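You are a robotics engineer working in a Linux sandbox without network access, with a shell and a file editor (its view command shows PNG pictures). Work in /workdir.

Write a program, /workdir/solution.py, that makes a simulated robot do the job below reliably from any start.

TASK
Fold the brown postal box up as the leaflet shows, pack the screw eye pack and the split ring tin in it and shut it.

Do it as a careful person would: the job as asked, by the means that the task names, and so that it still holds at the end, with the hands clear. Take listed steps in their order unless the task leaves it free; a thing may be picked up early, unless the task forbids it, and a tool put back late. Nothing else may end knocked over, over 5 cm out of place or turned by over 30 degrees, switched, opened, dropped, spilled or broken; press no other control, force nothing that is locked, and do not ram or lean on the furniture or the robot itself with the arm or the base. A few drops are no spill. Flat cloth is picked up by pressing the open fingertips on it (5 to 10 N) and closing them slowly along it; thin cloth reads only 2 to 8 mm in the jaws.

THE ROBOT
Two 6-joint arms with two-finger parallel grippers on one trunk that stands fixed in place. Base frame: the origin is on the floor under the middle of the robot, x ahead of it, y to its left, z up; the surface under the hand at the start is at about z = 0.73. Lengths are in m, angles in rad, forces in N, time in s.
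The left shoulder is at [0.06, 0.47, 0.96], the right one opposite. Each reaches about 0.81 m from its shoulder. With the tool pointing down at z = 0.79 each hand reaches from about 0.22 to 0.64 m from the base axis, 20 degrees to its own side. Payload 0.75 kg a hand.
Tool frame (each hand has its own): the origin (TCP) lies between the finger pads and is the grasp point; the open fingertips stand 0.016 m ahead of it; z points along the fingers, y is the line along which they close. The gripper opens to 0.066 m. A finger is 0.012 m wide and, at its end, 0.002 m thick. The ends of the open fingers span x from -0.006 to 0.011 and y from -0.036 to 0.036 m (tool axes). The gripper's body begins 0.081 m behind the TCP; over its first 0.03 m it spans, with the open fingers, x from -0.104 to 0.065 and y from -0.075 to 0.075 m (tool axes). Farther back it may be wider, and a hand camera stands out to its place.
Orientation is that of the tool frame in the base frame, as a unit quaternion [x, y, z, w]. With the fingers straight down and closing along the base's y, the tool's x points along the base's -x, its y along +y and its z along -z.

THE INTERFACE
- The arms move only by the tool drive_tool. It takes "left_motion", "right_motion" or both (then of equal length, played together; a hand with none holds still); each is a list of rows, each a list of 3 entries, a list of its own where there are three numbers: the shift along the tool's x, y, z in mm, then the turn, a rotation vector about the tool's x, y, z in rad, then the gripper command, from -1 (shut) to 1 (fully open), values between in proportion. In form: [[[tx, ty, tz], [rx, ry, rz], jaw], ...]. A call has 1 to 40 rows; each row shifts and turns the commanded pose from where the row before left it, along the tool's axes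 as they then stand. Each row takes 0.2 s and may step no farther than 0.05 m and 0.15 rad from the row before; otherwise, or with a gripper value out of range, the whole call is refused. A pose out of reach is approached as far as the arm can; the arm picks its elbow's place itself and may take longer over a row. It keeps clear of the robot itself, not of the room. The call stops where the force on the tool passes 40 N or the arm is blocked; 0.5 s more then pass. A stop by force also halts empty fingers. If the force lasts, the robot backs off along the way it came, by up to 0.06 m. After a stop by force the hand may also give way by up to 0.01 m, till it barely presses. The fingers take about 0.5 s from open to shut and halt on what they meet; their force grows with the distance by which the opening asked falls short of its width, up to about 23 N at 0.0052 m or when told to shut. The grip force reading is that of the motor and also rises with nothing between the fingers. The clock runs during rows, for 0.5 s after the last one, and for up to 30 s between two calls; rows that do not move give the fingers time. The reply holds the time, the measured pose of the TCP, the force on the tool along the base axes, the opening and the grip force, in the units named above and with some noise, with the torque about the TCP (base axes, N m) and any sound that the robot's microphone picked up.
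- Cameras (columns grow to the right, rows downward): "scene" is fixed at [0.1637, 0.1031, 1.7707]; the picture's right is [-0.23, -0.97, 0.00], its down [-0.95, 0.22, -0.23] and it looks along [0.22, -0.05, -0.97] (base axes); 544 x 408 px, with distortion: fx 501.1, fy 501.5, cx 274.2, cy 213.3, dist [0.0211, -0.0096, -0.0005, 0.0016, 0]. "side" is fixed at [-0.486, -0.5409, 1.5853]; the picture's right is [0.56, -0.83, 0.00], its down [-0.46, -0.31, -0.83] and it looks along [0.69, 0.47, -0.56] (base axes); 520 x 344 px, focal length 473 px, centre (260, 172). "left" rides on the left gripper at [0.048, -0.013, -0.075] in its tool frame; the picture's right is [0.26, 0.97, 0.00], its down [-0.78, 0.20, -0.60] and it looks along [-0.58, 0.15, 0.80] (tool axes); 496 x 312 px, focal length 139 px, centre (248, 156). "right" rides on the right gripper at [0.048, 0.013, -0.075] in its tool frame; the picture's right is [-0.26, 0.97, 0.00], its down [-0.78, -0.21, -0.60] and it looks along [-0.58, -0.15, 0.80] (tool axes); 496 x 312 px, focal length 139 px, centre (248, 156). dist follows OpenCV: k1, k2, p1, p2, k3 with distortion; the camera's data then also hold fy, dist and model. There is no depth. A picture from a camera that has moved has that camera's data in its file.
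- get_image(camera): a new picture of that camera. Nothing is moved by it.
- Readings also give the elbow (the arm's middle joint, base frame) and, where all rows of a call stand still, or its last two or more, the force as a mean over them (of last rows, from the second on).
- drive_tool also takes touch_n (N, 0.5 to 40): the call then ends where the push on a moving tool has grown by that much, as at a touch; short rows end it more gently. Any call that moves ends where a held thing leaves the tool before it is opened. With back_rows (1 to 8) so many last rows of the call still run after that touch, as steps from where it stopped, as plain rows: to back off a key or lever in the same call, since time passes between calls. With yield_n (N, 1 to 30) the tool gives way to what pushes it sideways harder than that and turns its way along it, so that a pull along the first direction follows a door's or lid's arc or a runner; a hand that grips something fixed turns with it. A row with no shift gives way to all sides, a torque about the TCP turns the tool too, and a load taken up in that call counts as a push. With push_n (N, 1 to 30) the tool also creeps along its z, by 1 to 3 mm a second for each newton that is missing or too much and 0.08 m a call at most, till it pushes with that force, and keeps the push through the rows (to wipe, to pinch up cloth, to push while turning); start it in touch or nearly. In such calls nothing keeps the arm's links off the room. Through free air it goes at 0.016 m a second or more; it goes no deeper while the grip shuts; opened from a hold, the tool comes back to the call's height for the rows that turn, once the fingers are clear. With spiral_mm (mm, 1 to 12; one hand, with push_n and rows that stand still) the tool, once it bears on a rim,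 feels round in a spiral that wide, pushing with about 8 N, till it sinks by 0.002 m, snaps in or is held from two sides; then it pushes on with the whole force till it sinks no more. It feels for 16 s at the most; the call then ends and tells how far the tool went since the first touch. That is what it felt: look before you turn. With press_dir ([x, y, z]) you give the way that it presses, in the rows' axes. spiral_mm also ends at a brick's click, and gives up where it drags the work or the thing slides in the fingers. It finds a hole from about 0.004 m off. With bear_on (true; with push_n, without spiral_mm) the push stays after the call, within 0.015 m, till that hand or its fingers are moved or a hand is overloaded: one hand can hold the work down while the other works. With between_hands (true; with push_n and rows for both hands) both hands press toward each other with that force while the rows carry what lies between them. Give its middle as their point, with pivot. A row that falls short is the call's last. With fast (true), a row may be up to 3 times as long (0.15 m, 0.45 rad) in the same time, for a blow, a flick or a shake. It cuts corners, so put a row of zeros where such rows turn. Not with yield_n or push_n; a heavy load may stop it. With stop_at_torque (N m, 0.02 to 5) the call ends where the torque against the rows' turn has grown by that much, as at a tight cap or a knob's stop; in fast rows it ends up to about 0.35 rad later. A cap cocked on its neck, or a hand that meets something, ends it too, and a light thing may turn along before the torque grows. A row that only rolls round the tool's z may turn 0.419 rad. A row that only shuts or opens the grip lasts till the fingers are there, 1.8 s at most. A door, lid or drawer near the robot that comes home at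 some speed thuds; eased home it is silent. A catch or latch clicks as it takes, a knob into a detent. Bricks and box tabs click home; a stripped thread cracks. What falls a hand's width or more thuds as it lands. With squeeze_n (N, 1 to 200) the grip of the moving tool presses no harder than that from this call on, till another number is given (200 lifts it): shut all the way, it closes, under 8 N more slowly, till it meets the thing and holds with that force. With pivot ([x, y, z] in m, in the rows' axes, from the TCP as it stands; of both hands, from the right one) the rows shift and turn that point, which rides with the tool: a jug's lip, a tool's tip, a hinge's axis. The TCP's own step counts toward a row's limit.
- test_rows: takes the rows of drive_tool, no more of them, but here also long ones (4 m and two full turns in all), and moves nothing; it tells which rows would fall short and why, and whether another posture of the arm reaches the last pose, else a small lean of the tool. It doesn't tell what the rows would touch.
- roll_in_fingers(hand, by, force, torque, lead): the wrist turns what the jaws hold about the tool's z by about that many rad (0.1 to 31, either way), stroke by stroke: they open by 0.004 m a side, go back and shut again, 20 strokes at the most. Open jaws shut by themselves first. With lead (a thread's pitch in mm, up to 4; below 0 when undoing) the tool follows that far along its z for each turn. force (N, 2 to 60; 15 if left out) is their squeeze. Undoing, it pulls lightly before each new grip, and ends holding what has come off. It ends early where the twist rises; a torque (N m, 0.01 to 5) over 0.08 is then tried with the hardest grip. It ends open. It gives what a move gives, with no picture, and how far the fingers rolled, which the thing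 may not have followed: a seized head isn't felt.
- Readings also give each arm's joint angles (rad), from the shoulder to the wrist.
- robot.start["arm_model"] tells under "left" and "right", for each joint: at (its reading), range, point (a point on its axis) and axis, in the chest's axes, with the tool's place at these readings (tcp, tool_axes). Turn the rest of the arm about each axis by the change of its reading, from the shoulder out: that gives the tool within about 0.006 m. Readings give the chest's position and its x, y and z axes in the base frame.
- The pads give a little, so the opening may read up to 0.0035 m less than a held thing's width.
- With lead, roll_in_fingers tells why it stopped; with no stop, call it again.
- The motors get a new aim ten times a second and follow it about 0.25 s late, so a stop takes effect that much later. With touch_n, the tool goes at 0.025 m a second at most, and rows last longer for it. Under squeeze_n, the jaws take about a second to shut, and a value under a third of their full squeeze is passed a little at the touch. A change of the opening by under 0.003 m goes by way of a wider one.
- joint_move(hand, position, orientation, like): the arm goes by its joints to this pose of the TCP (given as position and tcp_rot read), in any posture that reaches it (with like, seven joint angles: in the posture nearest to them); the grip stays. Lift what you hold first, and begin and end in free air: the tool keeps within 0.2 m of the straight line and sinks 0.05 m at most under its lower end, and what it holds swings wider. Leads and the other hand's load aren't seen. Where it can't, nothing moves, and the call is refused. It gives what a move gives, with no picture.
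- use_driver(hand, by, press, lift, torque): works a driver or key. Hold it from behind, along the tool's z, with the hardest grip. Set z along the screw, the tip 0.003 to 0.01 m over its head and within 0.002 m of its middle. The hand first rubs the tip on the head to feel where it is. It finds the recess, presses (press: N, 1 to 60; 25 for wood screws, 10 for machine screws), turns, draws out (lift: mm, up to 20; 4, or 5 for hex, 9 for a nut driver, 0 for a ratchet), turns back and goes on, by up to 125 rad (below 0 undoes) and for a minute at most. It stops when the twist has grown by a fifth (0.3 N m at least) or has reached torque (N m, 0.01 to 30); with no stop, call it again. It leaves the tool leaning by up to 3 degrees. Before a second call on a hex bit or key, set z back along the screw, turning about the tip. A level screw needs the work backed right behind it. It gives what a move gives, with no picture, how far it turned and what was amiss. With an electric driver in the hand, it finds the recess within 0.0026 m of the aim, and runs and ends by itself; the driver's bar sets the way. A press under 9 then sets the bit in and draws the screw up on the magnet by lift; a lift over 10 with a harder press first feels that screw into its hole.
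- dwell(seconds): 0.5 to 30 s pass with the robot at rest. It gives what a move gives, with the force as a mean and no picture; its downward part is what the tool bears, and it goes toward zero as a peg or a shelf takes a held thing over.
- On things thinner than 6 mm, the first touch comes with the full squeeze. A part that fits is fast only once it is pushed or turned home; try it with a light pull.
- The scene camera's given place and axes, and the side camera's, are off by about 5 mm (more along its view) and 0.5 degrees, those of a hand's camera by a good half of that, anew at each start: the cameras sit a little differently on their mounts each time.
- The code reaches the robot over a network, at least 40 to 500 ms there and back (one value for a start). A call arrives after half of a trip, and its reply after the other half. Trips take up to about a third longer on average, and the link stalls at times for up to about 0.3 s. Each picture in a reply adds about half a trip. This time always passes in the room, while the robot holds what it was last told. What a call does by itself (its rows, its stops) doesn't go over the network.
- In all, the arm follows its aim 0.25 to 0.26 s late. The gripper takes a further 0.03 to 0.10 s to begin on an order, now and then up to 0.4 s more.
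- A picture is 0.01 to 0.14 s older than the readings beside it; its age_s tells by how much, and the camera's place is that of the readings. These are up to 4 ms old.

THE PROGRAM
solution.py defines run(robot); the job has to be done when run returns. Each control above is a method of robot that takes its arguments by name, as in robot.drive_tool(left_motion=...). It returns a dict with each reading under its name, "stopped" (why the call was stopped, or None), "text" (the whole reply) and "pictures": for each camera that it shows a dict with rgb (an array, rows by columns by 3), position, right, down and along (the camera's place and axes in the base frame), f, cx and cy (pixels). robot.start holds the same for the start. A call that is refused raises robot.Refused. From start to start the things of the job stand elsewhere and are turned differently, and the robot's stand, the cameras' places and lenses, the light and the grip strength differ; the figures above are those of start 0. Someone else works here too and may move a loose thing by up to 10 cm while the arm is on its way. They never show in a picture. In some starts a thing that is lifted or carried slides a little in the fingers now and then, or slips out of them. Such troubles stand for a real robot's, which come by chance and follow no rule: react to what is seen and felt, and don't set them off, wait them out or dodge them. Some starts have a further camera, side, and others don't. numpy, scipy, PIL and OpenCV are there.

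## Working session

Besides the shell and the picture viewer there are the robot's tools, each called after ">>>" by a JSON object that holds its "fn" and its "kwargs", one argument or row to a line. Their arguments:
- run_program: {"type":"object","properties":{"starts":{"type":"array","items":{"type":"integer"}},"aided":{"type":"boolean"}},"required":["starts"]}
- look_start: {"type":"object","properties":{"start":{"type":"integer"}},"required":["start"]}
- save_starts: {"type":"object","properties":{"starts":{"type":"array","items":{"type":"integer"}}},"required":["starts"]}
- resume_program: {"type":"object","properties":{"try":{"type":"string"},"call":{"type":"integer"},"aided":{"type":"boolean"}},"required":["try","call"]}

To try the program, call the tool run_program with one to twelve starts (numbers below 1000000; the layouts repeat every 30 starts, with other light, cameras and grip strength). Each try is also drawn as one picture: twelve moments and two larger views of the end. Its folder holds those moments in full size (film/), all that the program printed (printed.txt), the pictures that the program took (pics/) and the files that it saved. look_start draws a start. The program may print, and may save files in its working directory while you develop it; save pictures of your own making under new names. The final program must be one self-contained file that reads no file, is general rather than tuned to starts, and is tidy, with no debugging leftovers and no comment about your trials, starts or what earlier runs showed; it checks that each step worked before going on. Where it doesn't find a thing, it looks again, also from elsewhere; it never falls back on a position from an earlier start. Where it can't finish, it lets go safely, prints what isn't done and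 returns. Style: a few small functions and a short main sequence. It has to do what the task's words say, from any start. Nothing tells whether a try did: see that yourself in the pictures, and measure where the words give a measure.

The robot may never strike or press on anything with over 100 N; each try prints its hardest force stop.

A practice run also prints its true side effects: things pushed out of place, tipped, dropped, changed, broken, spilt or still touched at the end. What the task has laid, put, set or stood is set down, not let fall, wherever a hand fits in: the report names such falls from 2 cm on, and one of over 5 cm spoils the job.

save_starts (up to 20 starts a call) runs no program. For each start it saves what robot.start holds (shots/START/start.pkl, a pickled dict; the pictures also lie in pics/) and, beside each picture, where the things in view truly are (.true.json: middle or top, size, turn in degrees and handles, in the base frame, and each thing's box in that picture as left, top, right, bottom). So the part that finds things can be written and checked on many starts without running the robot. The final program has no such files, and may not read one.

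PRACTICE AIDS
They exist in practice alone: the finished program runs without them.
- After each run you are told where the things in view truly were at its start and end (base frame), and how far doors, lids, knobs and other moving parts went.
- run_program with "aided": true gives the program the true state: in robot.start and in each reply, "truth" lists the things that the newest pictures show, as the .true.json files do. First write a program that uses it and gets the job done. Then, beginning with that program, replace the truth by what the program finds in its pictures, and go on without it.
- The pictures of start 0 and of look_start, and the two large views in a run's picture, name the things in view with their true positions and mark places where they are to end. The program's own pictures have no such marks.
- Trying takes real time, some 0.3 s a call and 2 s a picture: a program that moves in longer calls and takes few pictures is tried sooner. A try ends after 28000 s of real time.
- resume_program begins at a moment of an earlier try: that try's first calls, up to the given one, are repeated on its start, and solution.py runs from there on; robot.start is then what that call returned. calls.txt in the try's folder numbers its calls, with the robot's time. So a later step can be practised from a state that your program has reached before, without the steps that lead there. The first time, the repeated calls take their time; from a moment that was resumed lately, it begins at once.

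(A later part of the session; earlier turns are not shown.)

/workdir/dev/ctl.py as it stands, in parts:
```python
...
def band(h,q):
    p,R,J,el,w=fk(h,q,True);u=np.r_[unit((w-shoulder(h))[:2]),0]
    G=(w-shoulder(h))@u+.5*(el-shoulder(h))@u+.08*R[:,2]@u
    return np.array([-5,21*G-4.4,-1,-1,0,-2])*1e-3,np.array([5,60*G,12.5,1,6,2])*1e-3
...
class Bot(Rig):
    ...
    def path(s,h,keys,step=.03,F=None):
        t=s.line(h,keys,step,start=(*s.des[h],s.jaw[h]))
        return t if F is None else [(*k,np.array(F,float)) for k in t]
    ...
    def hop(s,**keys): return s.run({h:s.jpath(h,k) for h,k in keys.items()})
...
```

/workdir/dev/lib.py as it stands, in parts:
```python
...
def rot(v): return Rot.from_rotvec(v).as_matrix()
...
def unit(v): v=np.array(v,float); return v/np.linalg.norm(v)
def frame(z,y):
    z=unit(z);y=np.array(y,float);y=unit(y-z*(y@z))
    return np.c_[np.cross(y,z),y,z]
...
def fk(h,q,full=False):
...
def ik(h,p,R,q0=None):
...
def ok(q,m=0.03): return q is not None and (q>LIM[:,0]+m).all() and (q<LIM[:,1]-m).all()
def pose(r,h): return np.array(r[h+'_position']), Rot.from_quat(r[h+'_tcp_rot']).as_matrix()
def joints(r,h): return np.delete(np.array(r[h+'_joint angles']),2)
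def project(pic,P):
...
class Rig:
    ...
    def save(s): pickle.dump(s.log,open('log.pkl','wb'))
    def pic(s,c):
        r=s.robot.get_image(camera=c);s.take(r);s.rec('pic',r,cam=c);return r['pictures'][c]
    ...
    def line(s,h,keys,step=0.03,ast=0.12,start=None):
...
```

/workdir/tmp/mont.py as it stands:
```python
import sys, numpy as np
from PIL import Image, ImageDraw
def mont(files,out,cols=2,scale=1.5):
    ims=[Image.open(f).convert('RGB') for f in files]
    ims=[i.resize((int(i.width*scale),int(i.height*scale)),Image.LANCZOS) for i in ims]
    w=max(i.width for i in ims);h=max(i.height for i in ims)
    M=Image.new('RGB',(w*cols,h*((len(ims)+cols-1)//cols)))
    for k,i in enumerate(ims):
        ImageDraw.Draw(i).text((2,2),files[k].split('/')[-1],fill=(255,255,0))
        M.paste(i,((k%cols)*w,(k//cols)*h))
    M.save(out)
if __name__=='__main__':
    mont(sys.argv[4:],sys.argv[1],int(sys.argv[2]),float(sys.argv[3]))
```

```bash
cd /workdir; cat > tmp/dl.py <<'E'
import sys; sys.path.insert(0,'/workdir/dev')
from lib import *
L=pickle.load(open(f'runs/{sys.argv[1]}/log.pkl','rb'))
for e in L[int(sys.argv[2]):int(sys.argv[3])]:
    if e['kind']=='pic': continue
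    for h in e['hands']:
        r=e['r'];q=joints(r,h);qc=ik(h,*e['cmd'][h],q);J=fk(h,q,True)[2]
        print(r['time'],h[0],q.round(2),((q-qc)*1000).round().astype(int),((pose(r,h)[0]-e['cmd'][h][0])*1000).round(1),r[h+'_force'],r[h+'_wrist_torque'],(J.T@np.r_[r[h+'_force'],r[h+'_wrist_torque']]).round(1))
E
python3 tmp/dl.py 006_start21 25 40;python3 tmp/dl.py 007_start21 0 14; python3 tmp/mont.py tmp/m.png 2 1.5 $(ls runs/007_start21/pics/*left.png | tail -n 2) $(ls runs/007_start21/pics/*scene.png | tail -n 1)
```

```text
49.0 r [1.06 0.92 1.24 0.13 0.34 0.23] [-4  7 23  0  4  0] [ -2.4  -9.2 -12.6] [-6.2, -11.8, 5.0] [-0.1, 0.1, -0.04] [-0.2 -0.5  2.6  0.   1.7  0.1]
49.9 r [1.06 0.94 1.22 0.14 0.34 0.22] [  5  11   9  12  13 -12] [ -7.5  -4.3 -11.8] [-8.7, -10.5, 4.9] [-0.02, 0.01, -0.05] [ 1.6 -0.5  2.6  0.2  1.6  0. ]
50.7 r [1.06 0.95 1.22 0.14 0.34 0.21] [  5  11  10  16  13 -19] [ -7.7  -4.2 -11.4] [-5.5, -9.2, 4.9] [-0.14, 0.1, -0.04] [ 0.2 -0.8  1.9  0.   1.3  0.1]
51.7 r [1.06 0.96 1.22 0.14 0.33 0.22] [  5  14   7  10   9 -14] [ -6.6  -3.9 -11.5] [-4.1, -8.9, 4.7] [-0.12, 0.14, 0.06] [-0.4 -0.9  1.7 -0.   1.2 -0. ]
52.5 r [1.06 0.96 1.22 0.14 0.32 0.22] [  5   9  -4   5   7 -10] [-3.8 -0.2 -5.5] [1.3, 3.5, 4.6] [-0.16, 0.07, 0.09] [ 0.4 -3.6 -2.7  0.  -0.9 -0.1]
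53.3 r [1.06 0.96 1.22 0.13 0.32 0.23] [ 4  6 11 -3  1  2] [-4.5 -3.1 -8.2] [-2.4, -2.1, 3.9] [-0.14, 0.08, 0.01] [ 0.7 -1.8 -0.3  0.1  0.2 -0. ]
54.3 r [1.06 0.96 1.22 0.13 0.33 0.23] [  4  12 -15  -3 -11   5] [ 0.4  4.2 -0.7] [6.1, 10.5, 1.6] [0.22, -0.07, 0.01] [-0.2 -3.7 -4.8  0.1 -2.3  0. ]
47.9 r [1.06 0.84 1.24 0.11 0.42 0.25] [-2 11 19  7  4 -6] [ -3.5  -7.1 -14.9] [-7.5, -10.9, 2.9] [-0.13, 0.12, -0.07] [0.8 0.3 3.1 0.1 2.  0.1]
49.5 r [1.06 0.95 1.22 0.12 0.33 0.23] [ 5 12 12 -8  7  4] [ -6.1  -5.2 -12.3] [-6.6, -11.4, 5.5] [-0.16, 0.04, 0.08] [ 0.3 -0.7  2.5 -0.1  1.6 -0.1]
50.4 r [1.06 0.96 1.21 0.13 0.34 0.22] [  3 -17  -7   3  -1  -3] [ 0.9  6.2 14. ] [-4.2, -7.3, 17.4] [-0.21, 0.26, 0.04] [ 0.2 -9.2 -3.3  0.2 -0.4  0.1]
56.7 l [0.28 0.33 2.29 1.32 0.81 2.28] [  5   9  -4  -2  -4 -13] [-1.1 -0.8 -2.7] [1.3, 0.2, 1.7] [-0.07, -0.06, -0.22] [-0.1 -0.8 -0.9  0.1  0.1 -0.2]
57.9 l [0.28 0.52 2.26 1.5  0.79 2.04] [ -5   1   4 -22  -2  22] [-4.   3.5 -2.6] [-5.0, 2.6, 5.5] [-0.12, 0.14, -0.07] [ 0.5 -0.8  1.6 -0.5  1.1  0.1]
59.1 l [0.28 0.55 2.26 1.54 0.79 1.99] [-3  4  6  1 -9  4] [-2.1  2.8 -3.1] [-2.3, 1.5, 5.2] [-0.1, 0.12, -0.02] [ 0.1 -1.2  0.5 -0.1  0.8  0.1]
60.1 l [0.28 0.56 2.26 1.55 0.8  1.98] [-13  -1  11  -5   0   0] [-2.2  5.4 -0.8] [-9.5, 9.0, 14.5] [0.49, 0.08, 0.08] [-0.5 -2.5  3.1 -1.   1.2  0.1]
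61.1 l [0.28 0.56 2.26 1.55 0.8  1.98] [-24  -9  16 -15   9   5] [-2.7  8.1  1.6] [-12.6, 14.7, 24.9] [1.03, 0.27, 0.09] [-1.5 -4.9  3.9 -1.3  1.8  0.3]
62.5 l [0.28 0.56 2.26 1.55 0.81 1.98] [-43 -15  25 -28  21  -2] [-2.8 13.7  3.2] [0.1, 0.9, 3.1] [0.17, 0.07, 0.07] [-0.4 -0.9 -0.2  0.1  0.1  0.1]
63.6 l [0.28 0.56 2.26 1.56 0.81 1.98] [-61 -15  34 -37  26  -4] [-3.  19.8  3.1] [-2.7, 8.5, 6.1] [0.32, 0.11, -0.13] [-1.7 -1.   1.4 -0.6 -0.2 -0. ]
65.0 l [0.31 0.56 2.25 1.57 0.79 1.99] [-44 -21  34 -30  18  -4] [-4.6 15.4  3.9] [-3.9, 2.6, 2.4] [-0.11, -0.01, -0.17] [ 0.4 -0.   1.5 -0.6  0.5 -0.1]
```

View /workdir/tmp/m.png

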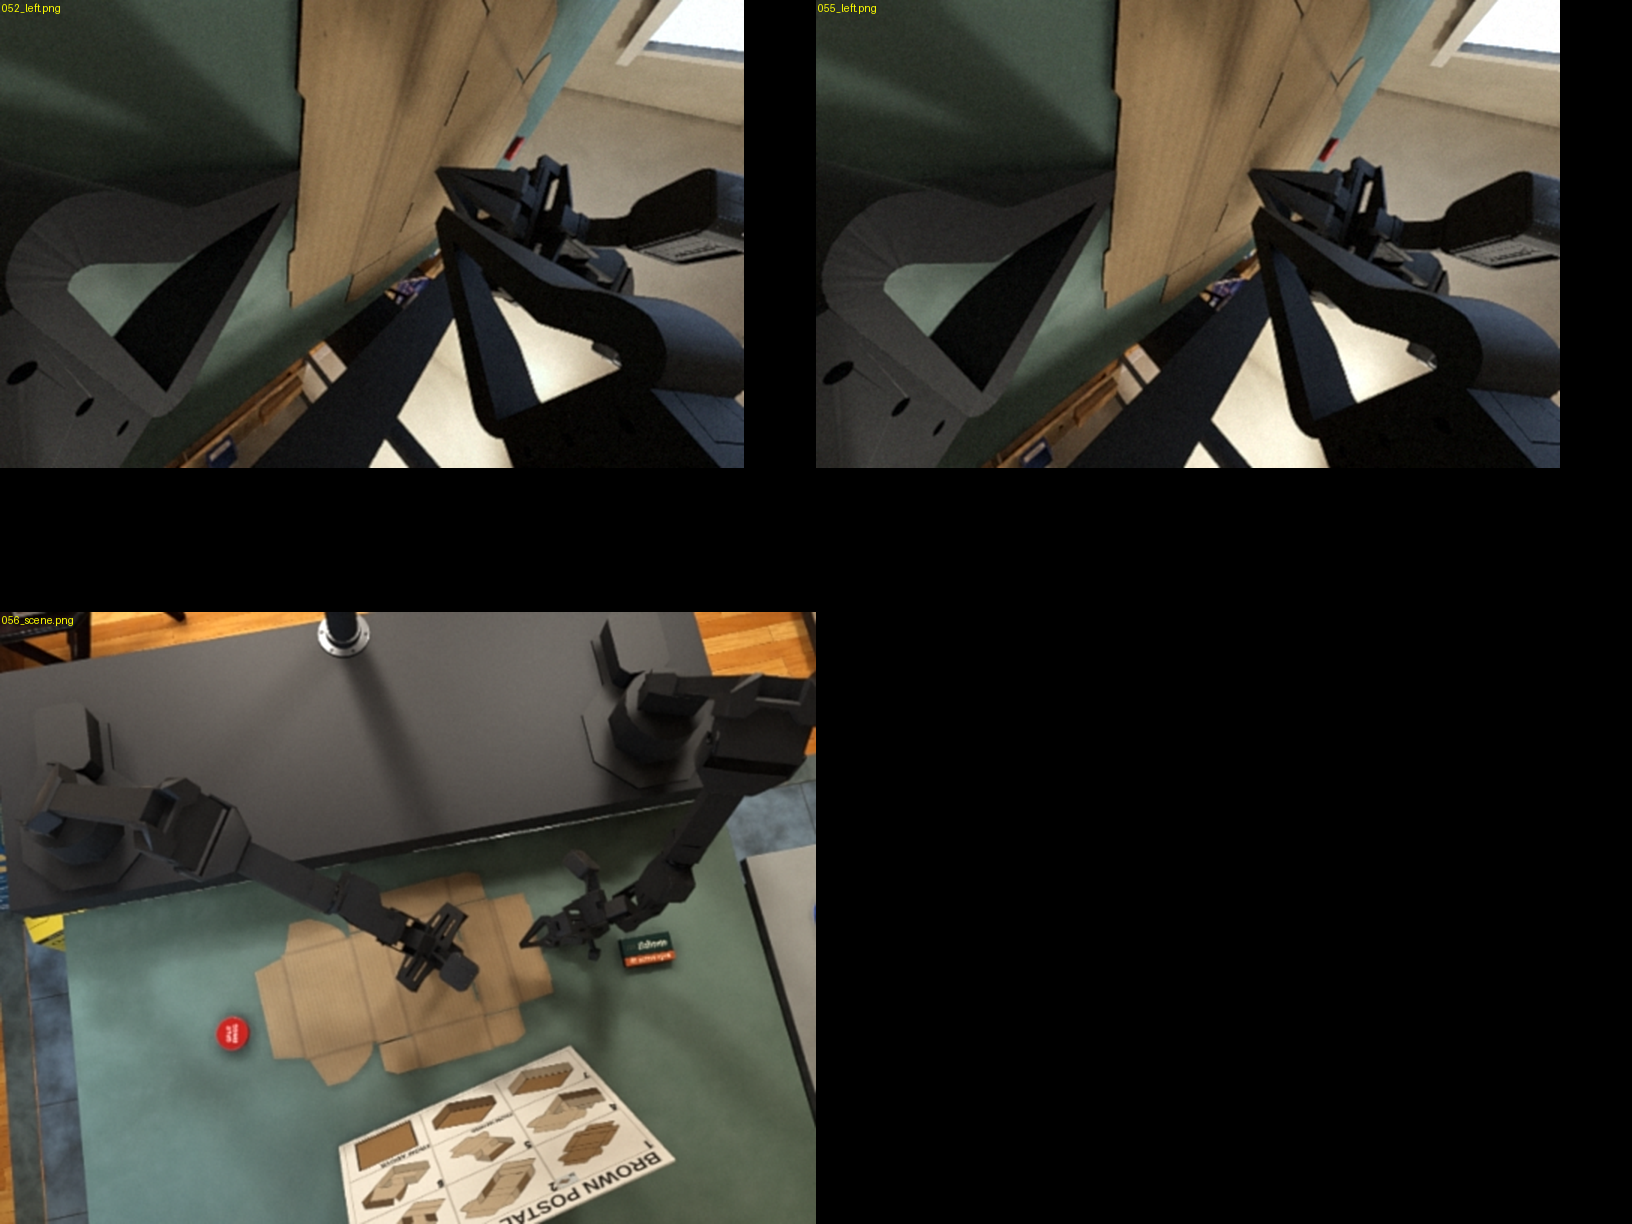

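```bash
cd /workdir; cat > tmp/fz.py <<'E'
import numpy as np, cv2, pickle
L=[e for e in pickle.load(open('runs/004_start0/log.pkl','rb')) if e['kind']=='pic' and e['cam']=='left']
def med(J):
    A=np.array([e['r']['pictures']['left']['rgb'] for e in L if e['jaw']['left']==J]).astype(float)
    print(len(A),[e['last']['left_grip_width'] for e in L if e['jaw']['left']==J])
    m=A.mean(0)
    return (255*(m/255)**.5).astype(np.uint8)
out=[]
for J in (1,-1):
    im=med(J)[100:300,60:460];im=cv2.resize(im,None,fx=4,fy=4,interpolation=cv2.INTER_CUBIC)[...,::-1].copy()
    for u in range(60,460,20): cv2.line(im,((u-60)*4,0),((u-60)*4,12),(0,255,255));cv2.putText(im,str(u),((u-60)*4,24),0,.4,(0,255,255))
    for v in range(100,300,20): cv2.line(im,(0,(v-100)*4),(12,(v-100)*4),(0,255,255));cv2.putText(im,str(v),(14,(v-100)*4+5),0,.4,(0,255,255))
    out.append(im)
cv2.imwrite('tmp/m.png',np.vstack(out))
E
python3 tmp/fz.py
```

```text
11 [0.066, 0.066, 0.066, 0.066, 0.066, 0.066, 0.066, 0.066, 0.066, 0.066, 0.066]
3 [0.0, 0.0, 0.0]
```

View /workdir/tmp/m.png

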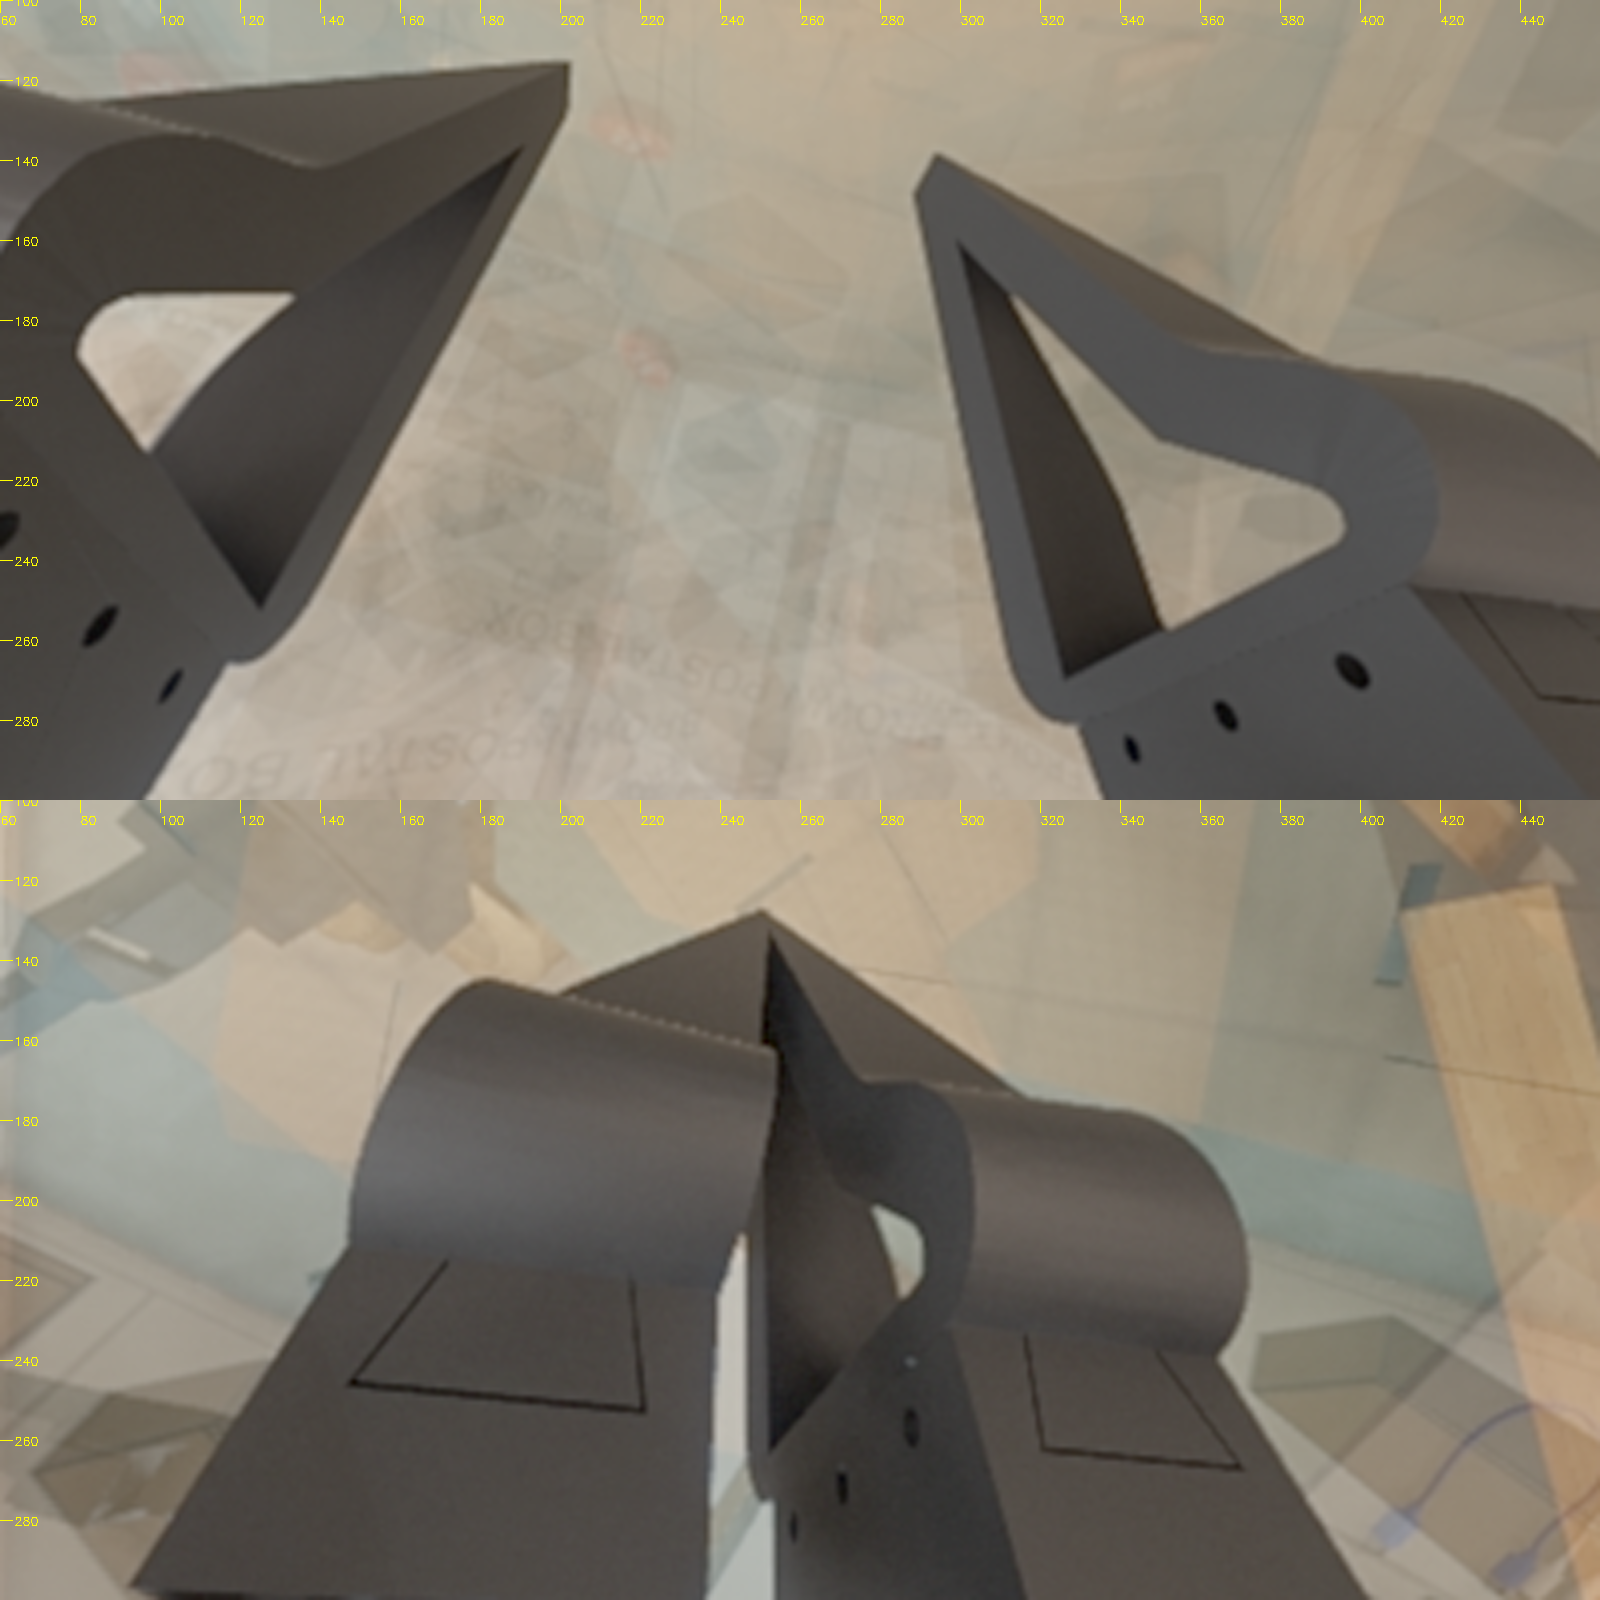

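```bash
cd /workdir
cat > solution.py <<'E'
import sys; sys.path.insert(0,'/workdir/dev')
from ctl import *
def run(robot):
    g=Bot(robot,('006_start21','cal'))
    try: main(g)
    finally: g.save()
def main(g):
    z=unit([.5,-.85,0]);u=np.array([0,0,1.]);s=np.cross(u,z)
    p=np.array([.42,0.0,.86])
    def cam(c,along,dn):
        Rc=np.c_[unit([-.26,.97,0]),unit([-.78,-.21,-.6]),unit([-.58,-.15,.8])]
        a=unit(along);d=unit(np.array(dn)-a*(a@dn));R=Rot.from_matrix(np.c_[np.cross(d,a),d,a]@Rc.T).as_matrix()
        return (np.array(c)-R@[.048,.013,-.075],R,1)
    for dn in ([.5,-.85,0],[1,0,0],[.5,.8,0],[0,-1,0]):
      for tl in (.4,.6):
        k=cam([.36,-.02,1.09],np.array([0,0,-1.])+tl*np.array(dn),dn);print(dn,k[0],k[1][:,2],ik('right',*k[:2]))
    dn=[.5,-.85,0]
    g.hop(right=[cam([.36,-.02,1.09],np.array([0,0,-1.])+.5*np.array([1,0,0]),[1,0,0])])
    for a,j in ((0,1),(0,-1),(.8,1),(1.57,1),(-.8,1),(-1.57,1),(-2.3,1)):
        y=np.cos(a)*s+np.sin(a)*u
        g.hop(left=[(p,frame(z,y),j)]*3);g.pic('right');g.pic('scene')
E
```

```text
(no output)
```

>>> {"fn": "resume_program", "kwargs": {
  "try": "006_start21",
  "call": 25
}}

```text
start 21: the program crashed; ended at 45 s after 0 calls; force stops 0; side effects: none; picture: runs/008_start21/film.png
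truly, at the start (base frame, m): brown postal box middle [0.38, 0.053, 0.731], turned -175.0 degrees; screw eye pack middle [0.415, 0.415, 0.738], turned 89.0 degrees; brown postal box inside top [0.38, 0.051, 0.733], turned -175.0 degrees; split ring tin middle [0.426, -0.306, 0.738], turned 172.0 degrees; brown postal box inner wall middle [0.366, 0.214, 0.731], turned to -0.0 degrees (shut 90.0, open 0.0); brown postal box wall top middle [0.369, 0.181, 0.731], turned to -0.0 degrees (shut 90.0, open 0.0); brown postal box front wall middle [0.372, 0.149, 0.731], turned to -0.0 degrees (shut 90.0, open 0.0); brown postal box lid middle [0.396, -0.134, 0.731], turned to -0.0 degrees (shut 90.0, open 0.0); brown postal box back wall middle [0.388, -0.043, 0.731], turned to -0.0 degrees (shut 90.0, open 0.0); brown postal box right lid wing middle [0.283, -0.147, 0.731], turned to 0.0 degrees (shut 90.0, open 0.0); brown postal box right back ear middle [0.262, -0.051, 0.731], turned to 0.0 degrees (shut 90.0, open 0.0); brown postal box right front ear middle [0.246, 0.134, 0.731], turned to -0.0 degrees (shut 90.0, open 0.0); brown postal box left front ear middle [0.497, 0.156, 0.731], turned to -0.0 degrees (shut 90.0, open 0.0); brown postal box lid flap middle [0.404, -0.22, 0.731], turned to -0.0 degrees (shut 90.0, open 0.0); brown postal box right side middle [0.254, 0.042, 0.731], turned to -0.0 degrees (shut 90.0, open 0.0); brown postal box left lid wing middle [0.51, -0.127, 0.731], turned to 0.0 degrees (shut 90.0, open 0.0)
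truly, at the end (base frame, m): brown postal box middle [0.38, 0.053, 0.731], turned -175.0 degrees; screw eye pack middle [0.415, 0.415, 0.738], turned 89.0 degrees; brown postal box inside top [0.38, 0.051, 0.733], turned -175.0 degrees; split ring tin middle [0.426, -0.306, 0.738], turned 172.0 degrees; brown postal box lid flap middle [0.404, -0.22, 0.731], turned to -0.0 degrees (shut 90.0, open 0.0); brown postal box inner wall middle [0.366, 0.214, 0.731], turned to -0.0 degrees (shut 90.0, open 0.0); brown postal box wall top middle [0.369, 0.181, 0.731], turned to -0.0 degrees (shut 90.0, open 0.0); brown postal box front wall middle [0.372, 0.149, 0.731], turned to -0.0 degrees (shut 90.0, open 0.0); brown postal box right lid wing middle [0.283, -0.147, 0.731], turned to 0.0 degrees (shut 90.0, open 0.0); brown postal box lid middle [0.396, -0.134, 0.731], turned to -0.0 degrees (shut 90.0, open 0.0); brown postal box left front ear middle [0.497, 0.156, 0.731], turned to -0.0 degrees (shut 90.0, open 0.0); brown postal box right front ear middle [0.246, 0.134, 0.731], turned to -0.0 degrees (shut 90.0, open 0.0); brown postal box left lid wing middle [0.51, -0.127, 0.731], turned to 0.0 degrees (shut 90.0, open 0.0); brown postal box back wall middle [0.388, -0.043, 0.731], turned to -0.0 degrees (shut 90.0, open 0.0); brown postal box right back ear middle [0.262, -0.051, 0.731], turned to 0.0 degrees (shut 90.0, open 0.0); brown postal box left side middle [0.506, 0.064, 0.731], turned to -0.0 degrees (shut 90.0, open 0.0)
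truly, parts that move: brown postal box inner wall turns from 90 (shut) to 0 (open) degrees: -0 at the start, -0 to -0 on the way, -0 at the end; brown postal box wall top turns from 90 (shut) to 0 (open) degrees: -0 at the start, -0 to -0 on the way, -0 at the end; brown postal box front wall turns from 90 (shut) to 0 (open) degrees: -0 at the start, -0 to -0 on the way, -0 at the end; brown postal box lid turns from 90 (shut) to 0 (open) degrees: -0 at the start, -0 to -0 on the way, -0 at the end; brown postal box back wall turns from 90 (shut) to 0 (open) degrees: -0 at the start, -0 to -0 on the way, -0 at the end; brown postal box right lid wing turns from 90 (shut) to 0 (open) degrees: 0 at the start, 0 to 0 on the way, 0 at the end; brown postal box right back ear turns from 90 (shut) to 0 (open) degrees: 0 at the start, 0 to 0 on the way, 0 at the end; brown postal box right front ear turns from 90 (shut) to 0 (open) degrees: -0 at the start, -0 to -0 on the way, -0 at the end
[0.5, -0.85, 0] [ 0.3741 -0.0446  1.0046] [-0.1349  0.2246 -0.9651] [0.8401 0.5654 0.9515 0.2531 1.5456 1.6219]
[0.5, -0.85, 0] [ 0.3807 -0.0559  1.0101] [-0.056   0.0904 -0.9943] [0.8733 0.5991 0.8555 0.1015 1.653  1.6616]
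[1, 0, 0] [ 0.3888 -0.0204  1.0047] [-0.2574 -0.0024 -0.9663] None
[1, 0, 0] [ 0.402  -0.0204  1.0104] [-0.1002 -0.0024 -0.995 ] None
[0.5, 0.8, 0] [0.3747 0.0028 1.0042] [-0.1444 -0.2356 -0.9611] None
[0.5, 0.8, 0] [0.3815 0.0137 1.0094] [-0.0644 -0.1076 -0.9921] None
[0, -1, 0] [ 0.3596 -0.0488  1.0047] [-0.0024  0.2574 -0.9663] [0.8891 0.4177 1.1937 0.1697 1.3311 2.1751]
[0, -1, 0] [ 0.3596 -0.062   1.0104] [-0.0024  0.1002 -0.995 ] [0.9125 0.4756 1.0624 0.0633 1.5257 2.2221]
Traceback (most recent call last):
  File "solution.py", line 5, in run
    try: main(g)
         ~~~~^^^
  File "solution.py", line 18, in main
    g.hop(right=[cam([.36,-.02,1.09],np.array([0,0,-1.])+.5*np.array([1,0,0]),[1,0,0])])
    ~~~~~^^^^^^^^^^^^^^^^^^^^^^^^^^^^^^^^^^^^^^^^^^^^^^^^^^^^^^^^^^^^^^^^^^^^^^^^^^^^^^^
  File "/workdir/dev/ctl.py", line 88, in hop
    def hop(s,**keys): return s.run({h:s.jpath(h,k) for h,k in keys.items()})
                                       ~~~~~~~^^^^^
  File "/workdir/dev/ctl.py", line 82, in jpath
    if q1 is None: raise RuntimeError(f'out of reach {h} {k[0]}')
                   ^^^^^^^^^^^^^^^^^^^^^^^^^^^^^^^^^^^^^^^^^^^^^^
RuntimeError: out of reach right [ 0.3957 -0.0204  1.0074]
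```

```bash
cd /workdir; python3 tmp/mont.py tmp/m.png 3 1.1 $(ls runs/008*/pics/*right.png | tail -n 7)  $(ls runs/008*/pics/*scene.png | tail -n 7 | sed -n '1p;4p')
```

```text
ls: cannot access 'runs/008*/pics/*right.png': No such file or directory
ls: cannot access 'runs/008*/pics/*scene.png': No such file or directory
Traceback (most recent call last):
  File "/workdir/tmp/mont.py", line 13, in <module>
    mont(sys.argv[4:],sys.argv[1],int(sys.argv[2]),float(sys.argv[3]))
    ~~~~^^^^^^^^^^^^^^^^^^^^^^^^^^^^^^^^^^^^^^^^^^^^^^^^^^^^^^^^^^^^^^
  File "/workdir/tmp/mont.py", line 6, in mont
    w=max(i.width for i in ims);h=max(i.height for i in ims)
ValueError: max() iterable argument is empty
```

View /workdir/tmp/m.png

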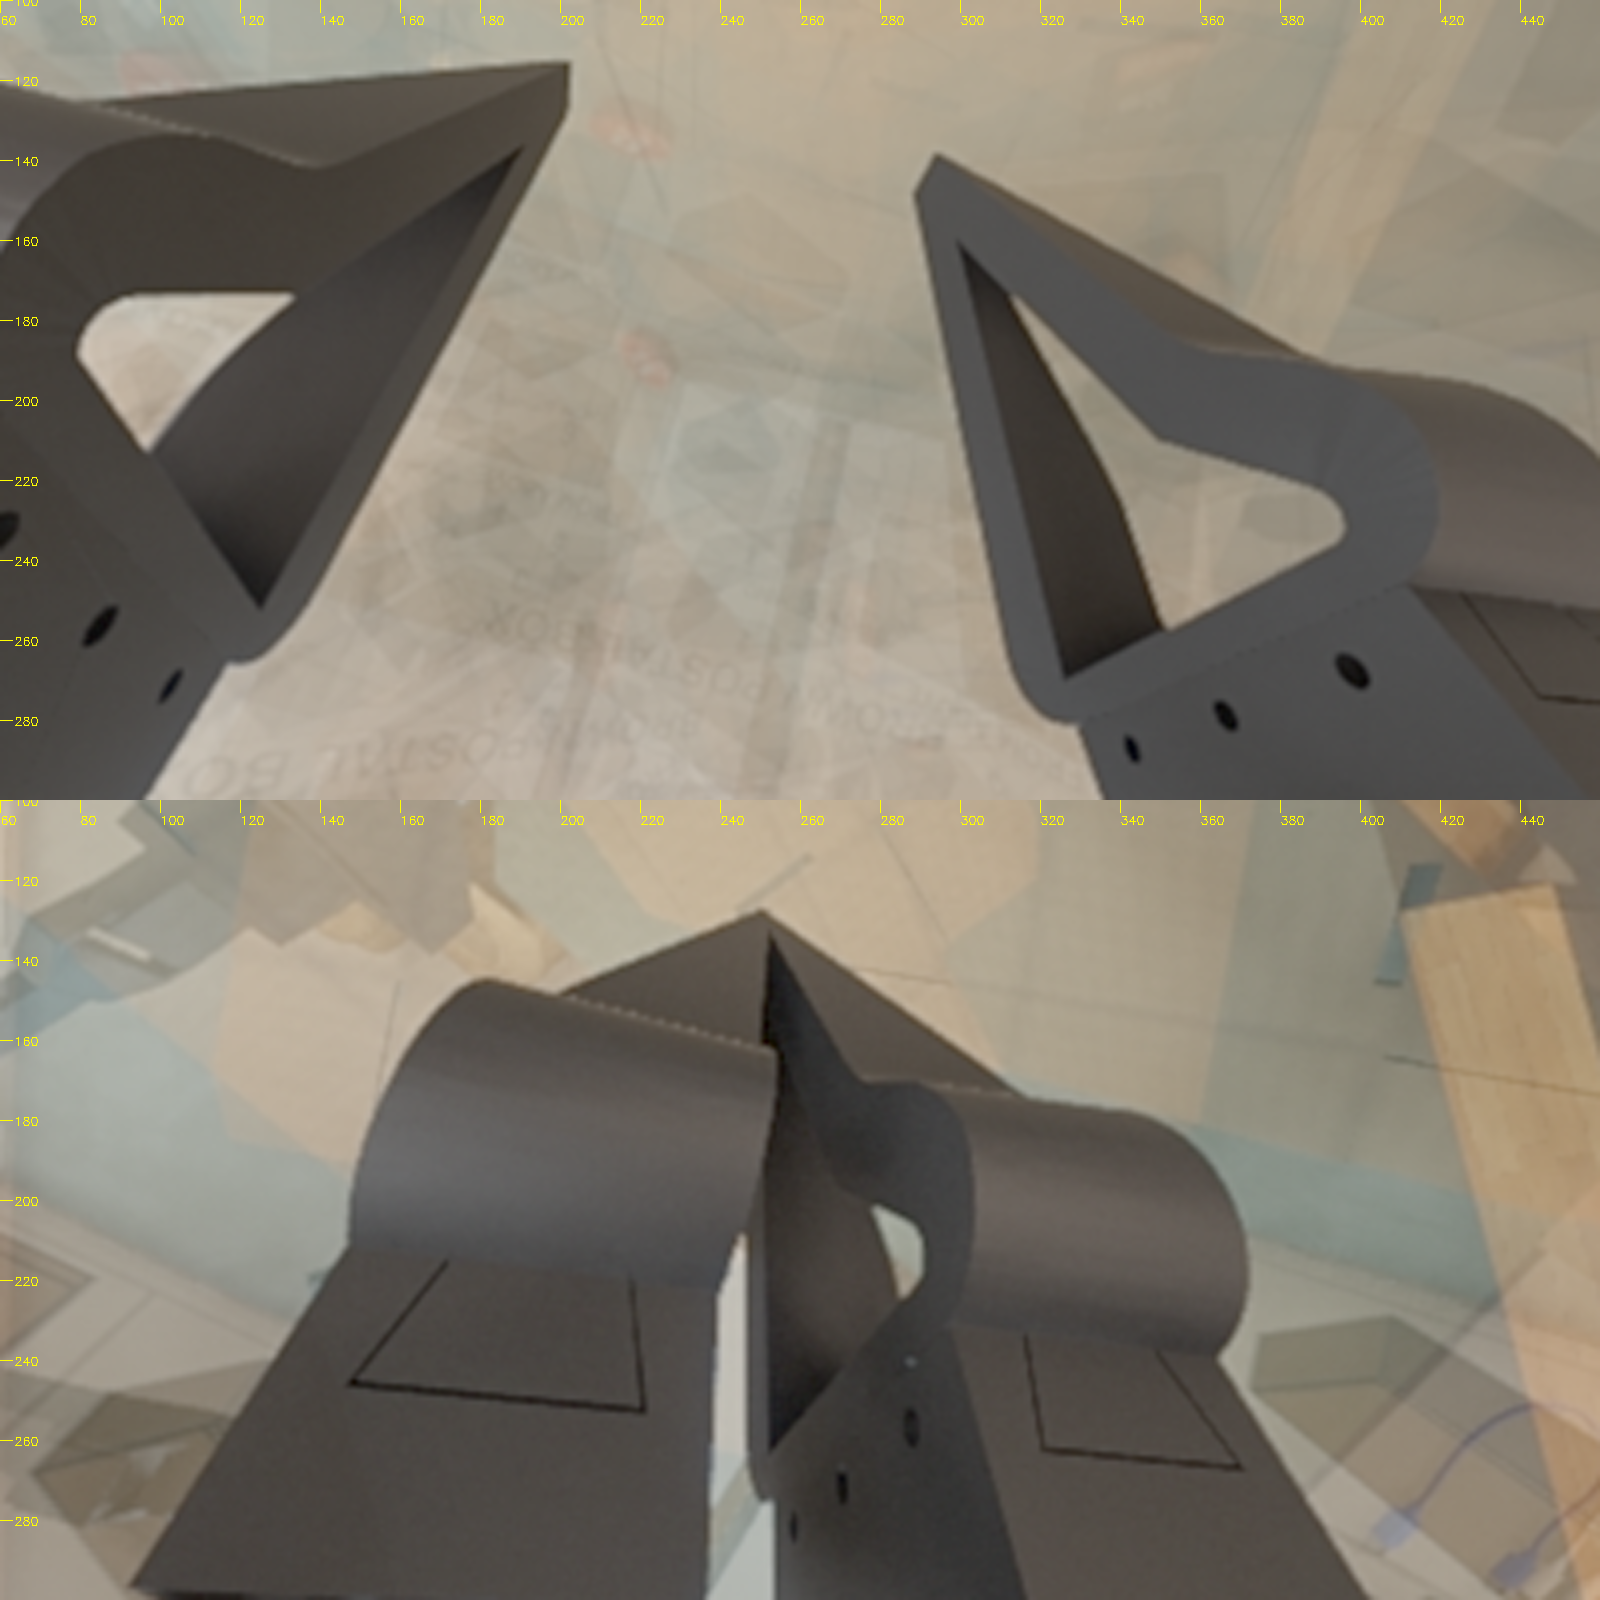

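```bash
cd /workdir; cat > dev/dry.py <<'E'
# kinematics-only stand-in for the robot: catches unreachable poses and typos before a real try
import sys,os; sys.path.insert(0,'/workdir/dev')
from lib import *
import ctl
class Dry:
    Refused=RuntimeError
    def __init__(s): s.start={};s.t=0;s.g=None
    def reply(s):
        r=dict(s.g.r);r.update(stopped=None,text='',time=round(s.t,1))
        for h in H:
            q=ik(h,*s.cmd[h],s.q[h])
            if q is not None:
                lo,hi=ctl.band(h,q);s.q[h]=q+np.clip(s.q[h]-q,lo,hi)
            p,R=fk(h,s.q[h]);r[h+'_position']=p;r[h+'_tcp_rot']=Rot.from_matrix(R).as_quat();r[h+'_joint angles']=np.insert(s.q[h],2,0);r[h+'_grip_width']=.033*(s.j[h]+1)
        return r
    def init(s):
        if not hasattr(s,'cmd'): s.cmd=dict(s.g.cmd);s.q={h:joints(s.g.r,h) for h in H};s.j=dict(s.g.jaw)
    def drive_tool(s,**k):
        s.init()
        for h in H:
            for t,v,j in k.get(h+'_motion',[]):
                assert np.linalg.norm(t)<=50 and np.linalg.norm(v)<=.15 and abs(j)<=1,(t,v,j)
                p,R=s.cmd[h];s.cmd[h]=(p+R@t/1000,R@rot(v));s.j[h]=j;s.reply()
        s.t+=.7+.2*max(len(k.get(h+'_motion',[])) for h in H);return s.reply()
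    def joint_move(s,hand,position,orientation,like=None):
        s.init();s.cmd[hand]=(np.array(position),Rot.from_quat(orientation).as_matrix());s.q[hand]=ik(hand,*s.cmd[hand]);return s.reply()
    def dwell(s,seconds): s.init();return s.reply()
    def get_image(s,camera): return dict(pictures={camera:None})
d=Dry();old=ctl.Bot.__init__
def init(s,robot,*a,**k): old(s,robot,*a,**k);d.g=s
ctl.Bot.__init__=init;ctl.Bot.look=lambda *a,**k:None
os.makedirs('/tmp/dry',exist_ok=True);os.chdir('/tmp/dry')
import runpy,io,contextlib
b=io.StringIO()
try:
    with contextlib.redirect_stdout(b): runpy.run_path('/workdir/solution.py')['run'](d)
    print('dry ok',round(d.t),'s')
    if len(sys.argv)>1: print(b.getvalue())
except Exception:
    import traceback;print(b.getvalue()[-600:]);print(''.join(l for l in traceback.format_exc().splitlines(True) if 'solution.py' in l or 'Error' in l))
E
sed -i 's|g.hop(right=\[cam(.*|g.hop(right=[cam([.37,-.03,1.09],np.array([0,0,-1.])+.5*np.array([.3,-.95,0]),[.3,-.95,0])])|; /for dn in/,+2d' solution.py; sed -i 's/p=np.array(\[.42,0.0,.86\])/p=np.array([.42,-0.06,.87])/' solution.py; python3 dev/dry.py
```

```text
dry ok 22 s
```

>>> {"fn": "resume_program", "kwargs": {
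  "try": "006_start21",
  "call": 25
}}

```text
start 21: the program ran to its end; ended at 69 s after 22 calls; force stops 0; side effects: none; picture: runs/009_start21/film.png
truly, at the start (base frame, m): brown postal box middle [0.38, 0.053, 0.731], turned -175.0 degrees; screw eye pack middle [0.415, 0.415, 0.738], turned 89.0 degrees; brown postal box inside top [0.38, 0.051, 0.733], turned -175.0 degrees; split ring tin middle [0.426, -0.306, 0.738], turned 172.0 degrees; brown postal box inner wall middle [0.366, 0.214, 0.731], turned to -0.0 degrees (shut 90.0, open 0.0); brown postal box wall top middle [0.369, 0.181, 0.731], turned to -0.0 degrees (shut 90.0, open 0.0); brown postal box front wall middle [0.372, 0.149, 0.731], turned to -0.0 degrees (shut 90.0, open 0.0); brown postal box lid middle [0.396, -0.134, 0.731], turned to -0.0 degrees (shut 90.0, open 0.0); brown postal box back wall middle [0.388, -0.043, 0.731], turned to -0.0 degrees (shut 90.0, open 0.0); brown postal box right lid wing middle [0.283, -0.147, 0.731], turned to 0.0 degrees (shut 90.0, open 0.0); brown postal box right back ear middle [0.262, -0.051, 0.731], turned to 0.0 degrees (shut 90.0, open 0.0); brown postal box right front ear middle [0.246, 0.134, 0.731], turned to -0.0 degrees (shut 90.0, open 0.0); brown postal box left front ear middle [0.497, 0.156, 0.731], turned to -0.0 degrees (shut 90.0, open 0.0); brown postal box lid flap middle [0.404, -0.22, 0.731], turned to -0.0 degrees (shut 90.0, open 0.0); brown postal box right side middle [0.254, 0.042, 0.731], turned to -0.0 degrees (shut 90.0, open 0.0); brown postal box left lid wing middle [0.51, -0.127, 0.731], turned to 0.0 degrees (shut 90.0, open 0.0)
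truly, at the end (base frame, m): brown postal box middle [0.38, 0.053, 0.731], turned -175.0 degrees; screw eye pack middle [0.415, 0.415, 0.738], turned 89.0 degrees; brown postal box inside top [0.38, 0.051, 0.733], turned -175.0 degrees; split ring tin middle [0.426, -0.306, 0.738], turned 172.0 degrees; brown postal box back wall middle [0.388, -0.043, 0.731], turned to -0.0 degrees (shut 90.0, open 0.0); brown postal box lid middle [0.396, -0.134, 0.731], turned to -0.0 degrees (shut 90.0, open 0.0); brown postal box left back ear middle [0.513, -0.029, 0.731], turned to 0.0 degrees (shut 90.0, open 0.0); brown postal box left lid wing middle [0.51, -0.127, 0.731], turned to 0.0 degrees (shut 90.0, open 0.0); brown postal box left side middle [0.506, 0.064, 0.731], turned to -0.0 degrees (shut 90.0, open 0.0); brown postal box right back ear middle [0.262, -0.051, 0.731], turned to 0.0 degrees (shut 90.0, open 0.0); brown postal box lid flap middle [0.404, -0.22, 0.731], turned to -0.0 degrees (shut 90.0, open 0.0); brown postal box right lid wing middle [0.283, -0.147, 0.731], turned to 0.0 degrees (shut 90.0, open 0.0); brown postal box right side middle [0.254, 0.042, 0.731], turned to -0.0 degrees (shut 90.0, open 0.0); brown postal box front wall middle [0.372, 0.149, 0.731], turned to -0.0 degrees (shut 90.0, open 0.0); brown postal box left front ear middle [0.497, 0.156, 0.731], turned to -0.0 degrees (shut 90.0, open 0.0); brown postal box wall top middle [0.369, 0.181, 0.731], turned to -0.0 degrees (shut 90.0, open 0.0)
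truly, parts that move: brown postal box inner wall turns from 90 (shut) to 0 (open) degrees: -0 at the start, -0 to -0 on the way, -0 at the end; brown postal box wall top turns from 90 (shut) to 0 (open) degrees: -0 at the start, -0 to -0 on the way, -0 at the end; brown postal box front wall turns from 90 (shut) to 0 (open) degrees: -0 at the start, -0 to -0 on the way, -0 at the end; brown postal box lid turns from 90 (shut) to 0 (open) degrees: -0 at the start, -0 to -0 on the way, -0 at the end; brown postal box back wall turns from 90 (shut) to 0 (open) degrees: -0 at the start, -0 to -0 on the way, -0 at the end; brown postal box right lid wing turns from 90 (shut) to 0 (open) degrees: 0 at the start, 0 to 0 on the way, 0 at the end; brown postal box right back ear turns from 90 (shut) to 0 (open) degrees: 0 at the start, 0 to 0 on the way, 0 at the end; brown postal box right front ear turns from 90 (shut) to 0 (open) degrees: -0 at the start, -0 to -0 on the way, -0 at the end
```

```bash
cd /workdir; rm -f tmp/m.png; R=$(ls -d runs/* | tail -1); python3 tmp/mont.py tmp/m.png 3 1.0 $(ls $R/pics/*right.png | tail -n 7)  $(ls $R/pics/*scene.png | tail -n 7 | sed -n '1p;4p')
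```

```text
(no output)
```

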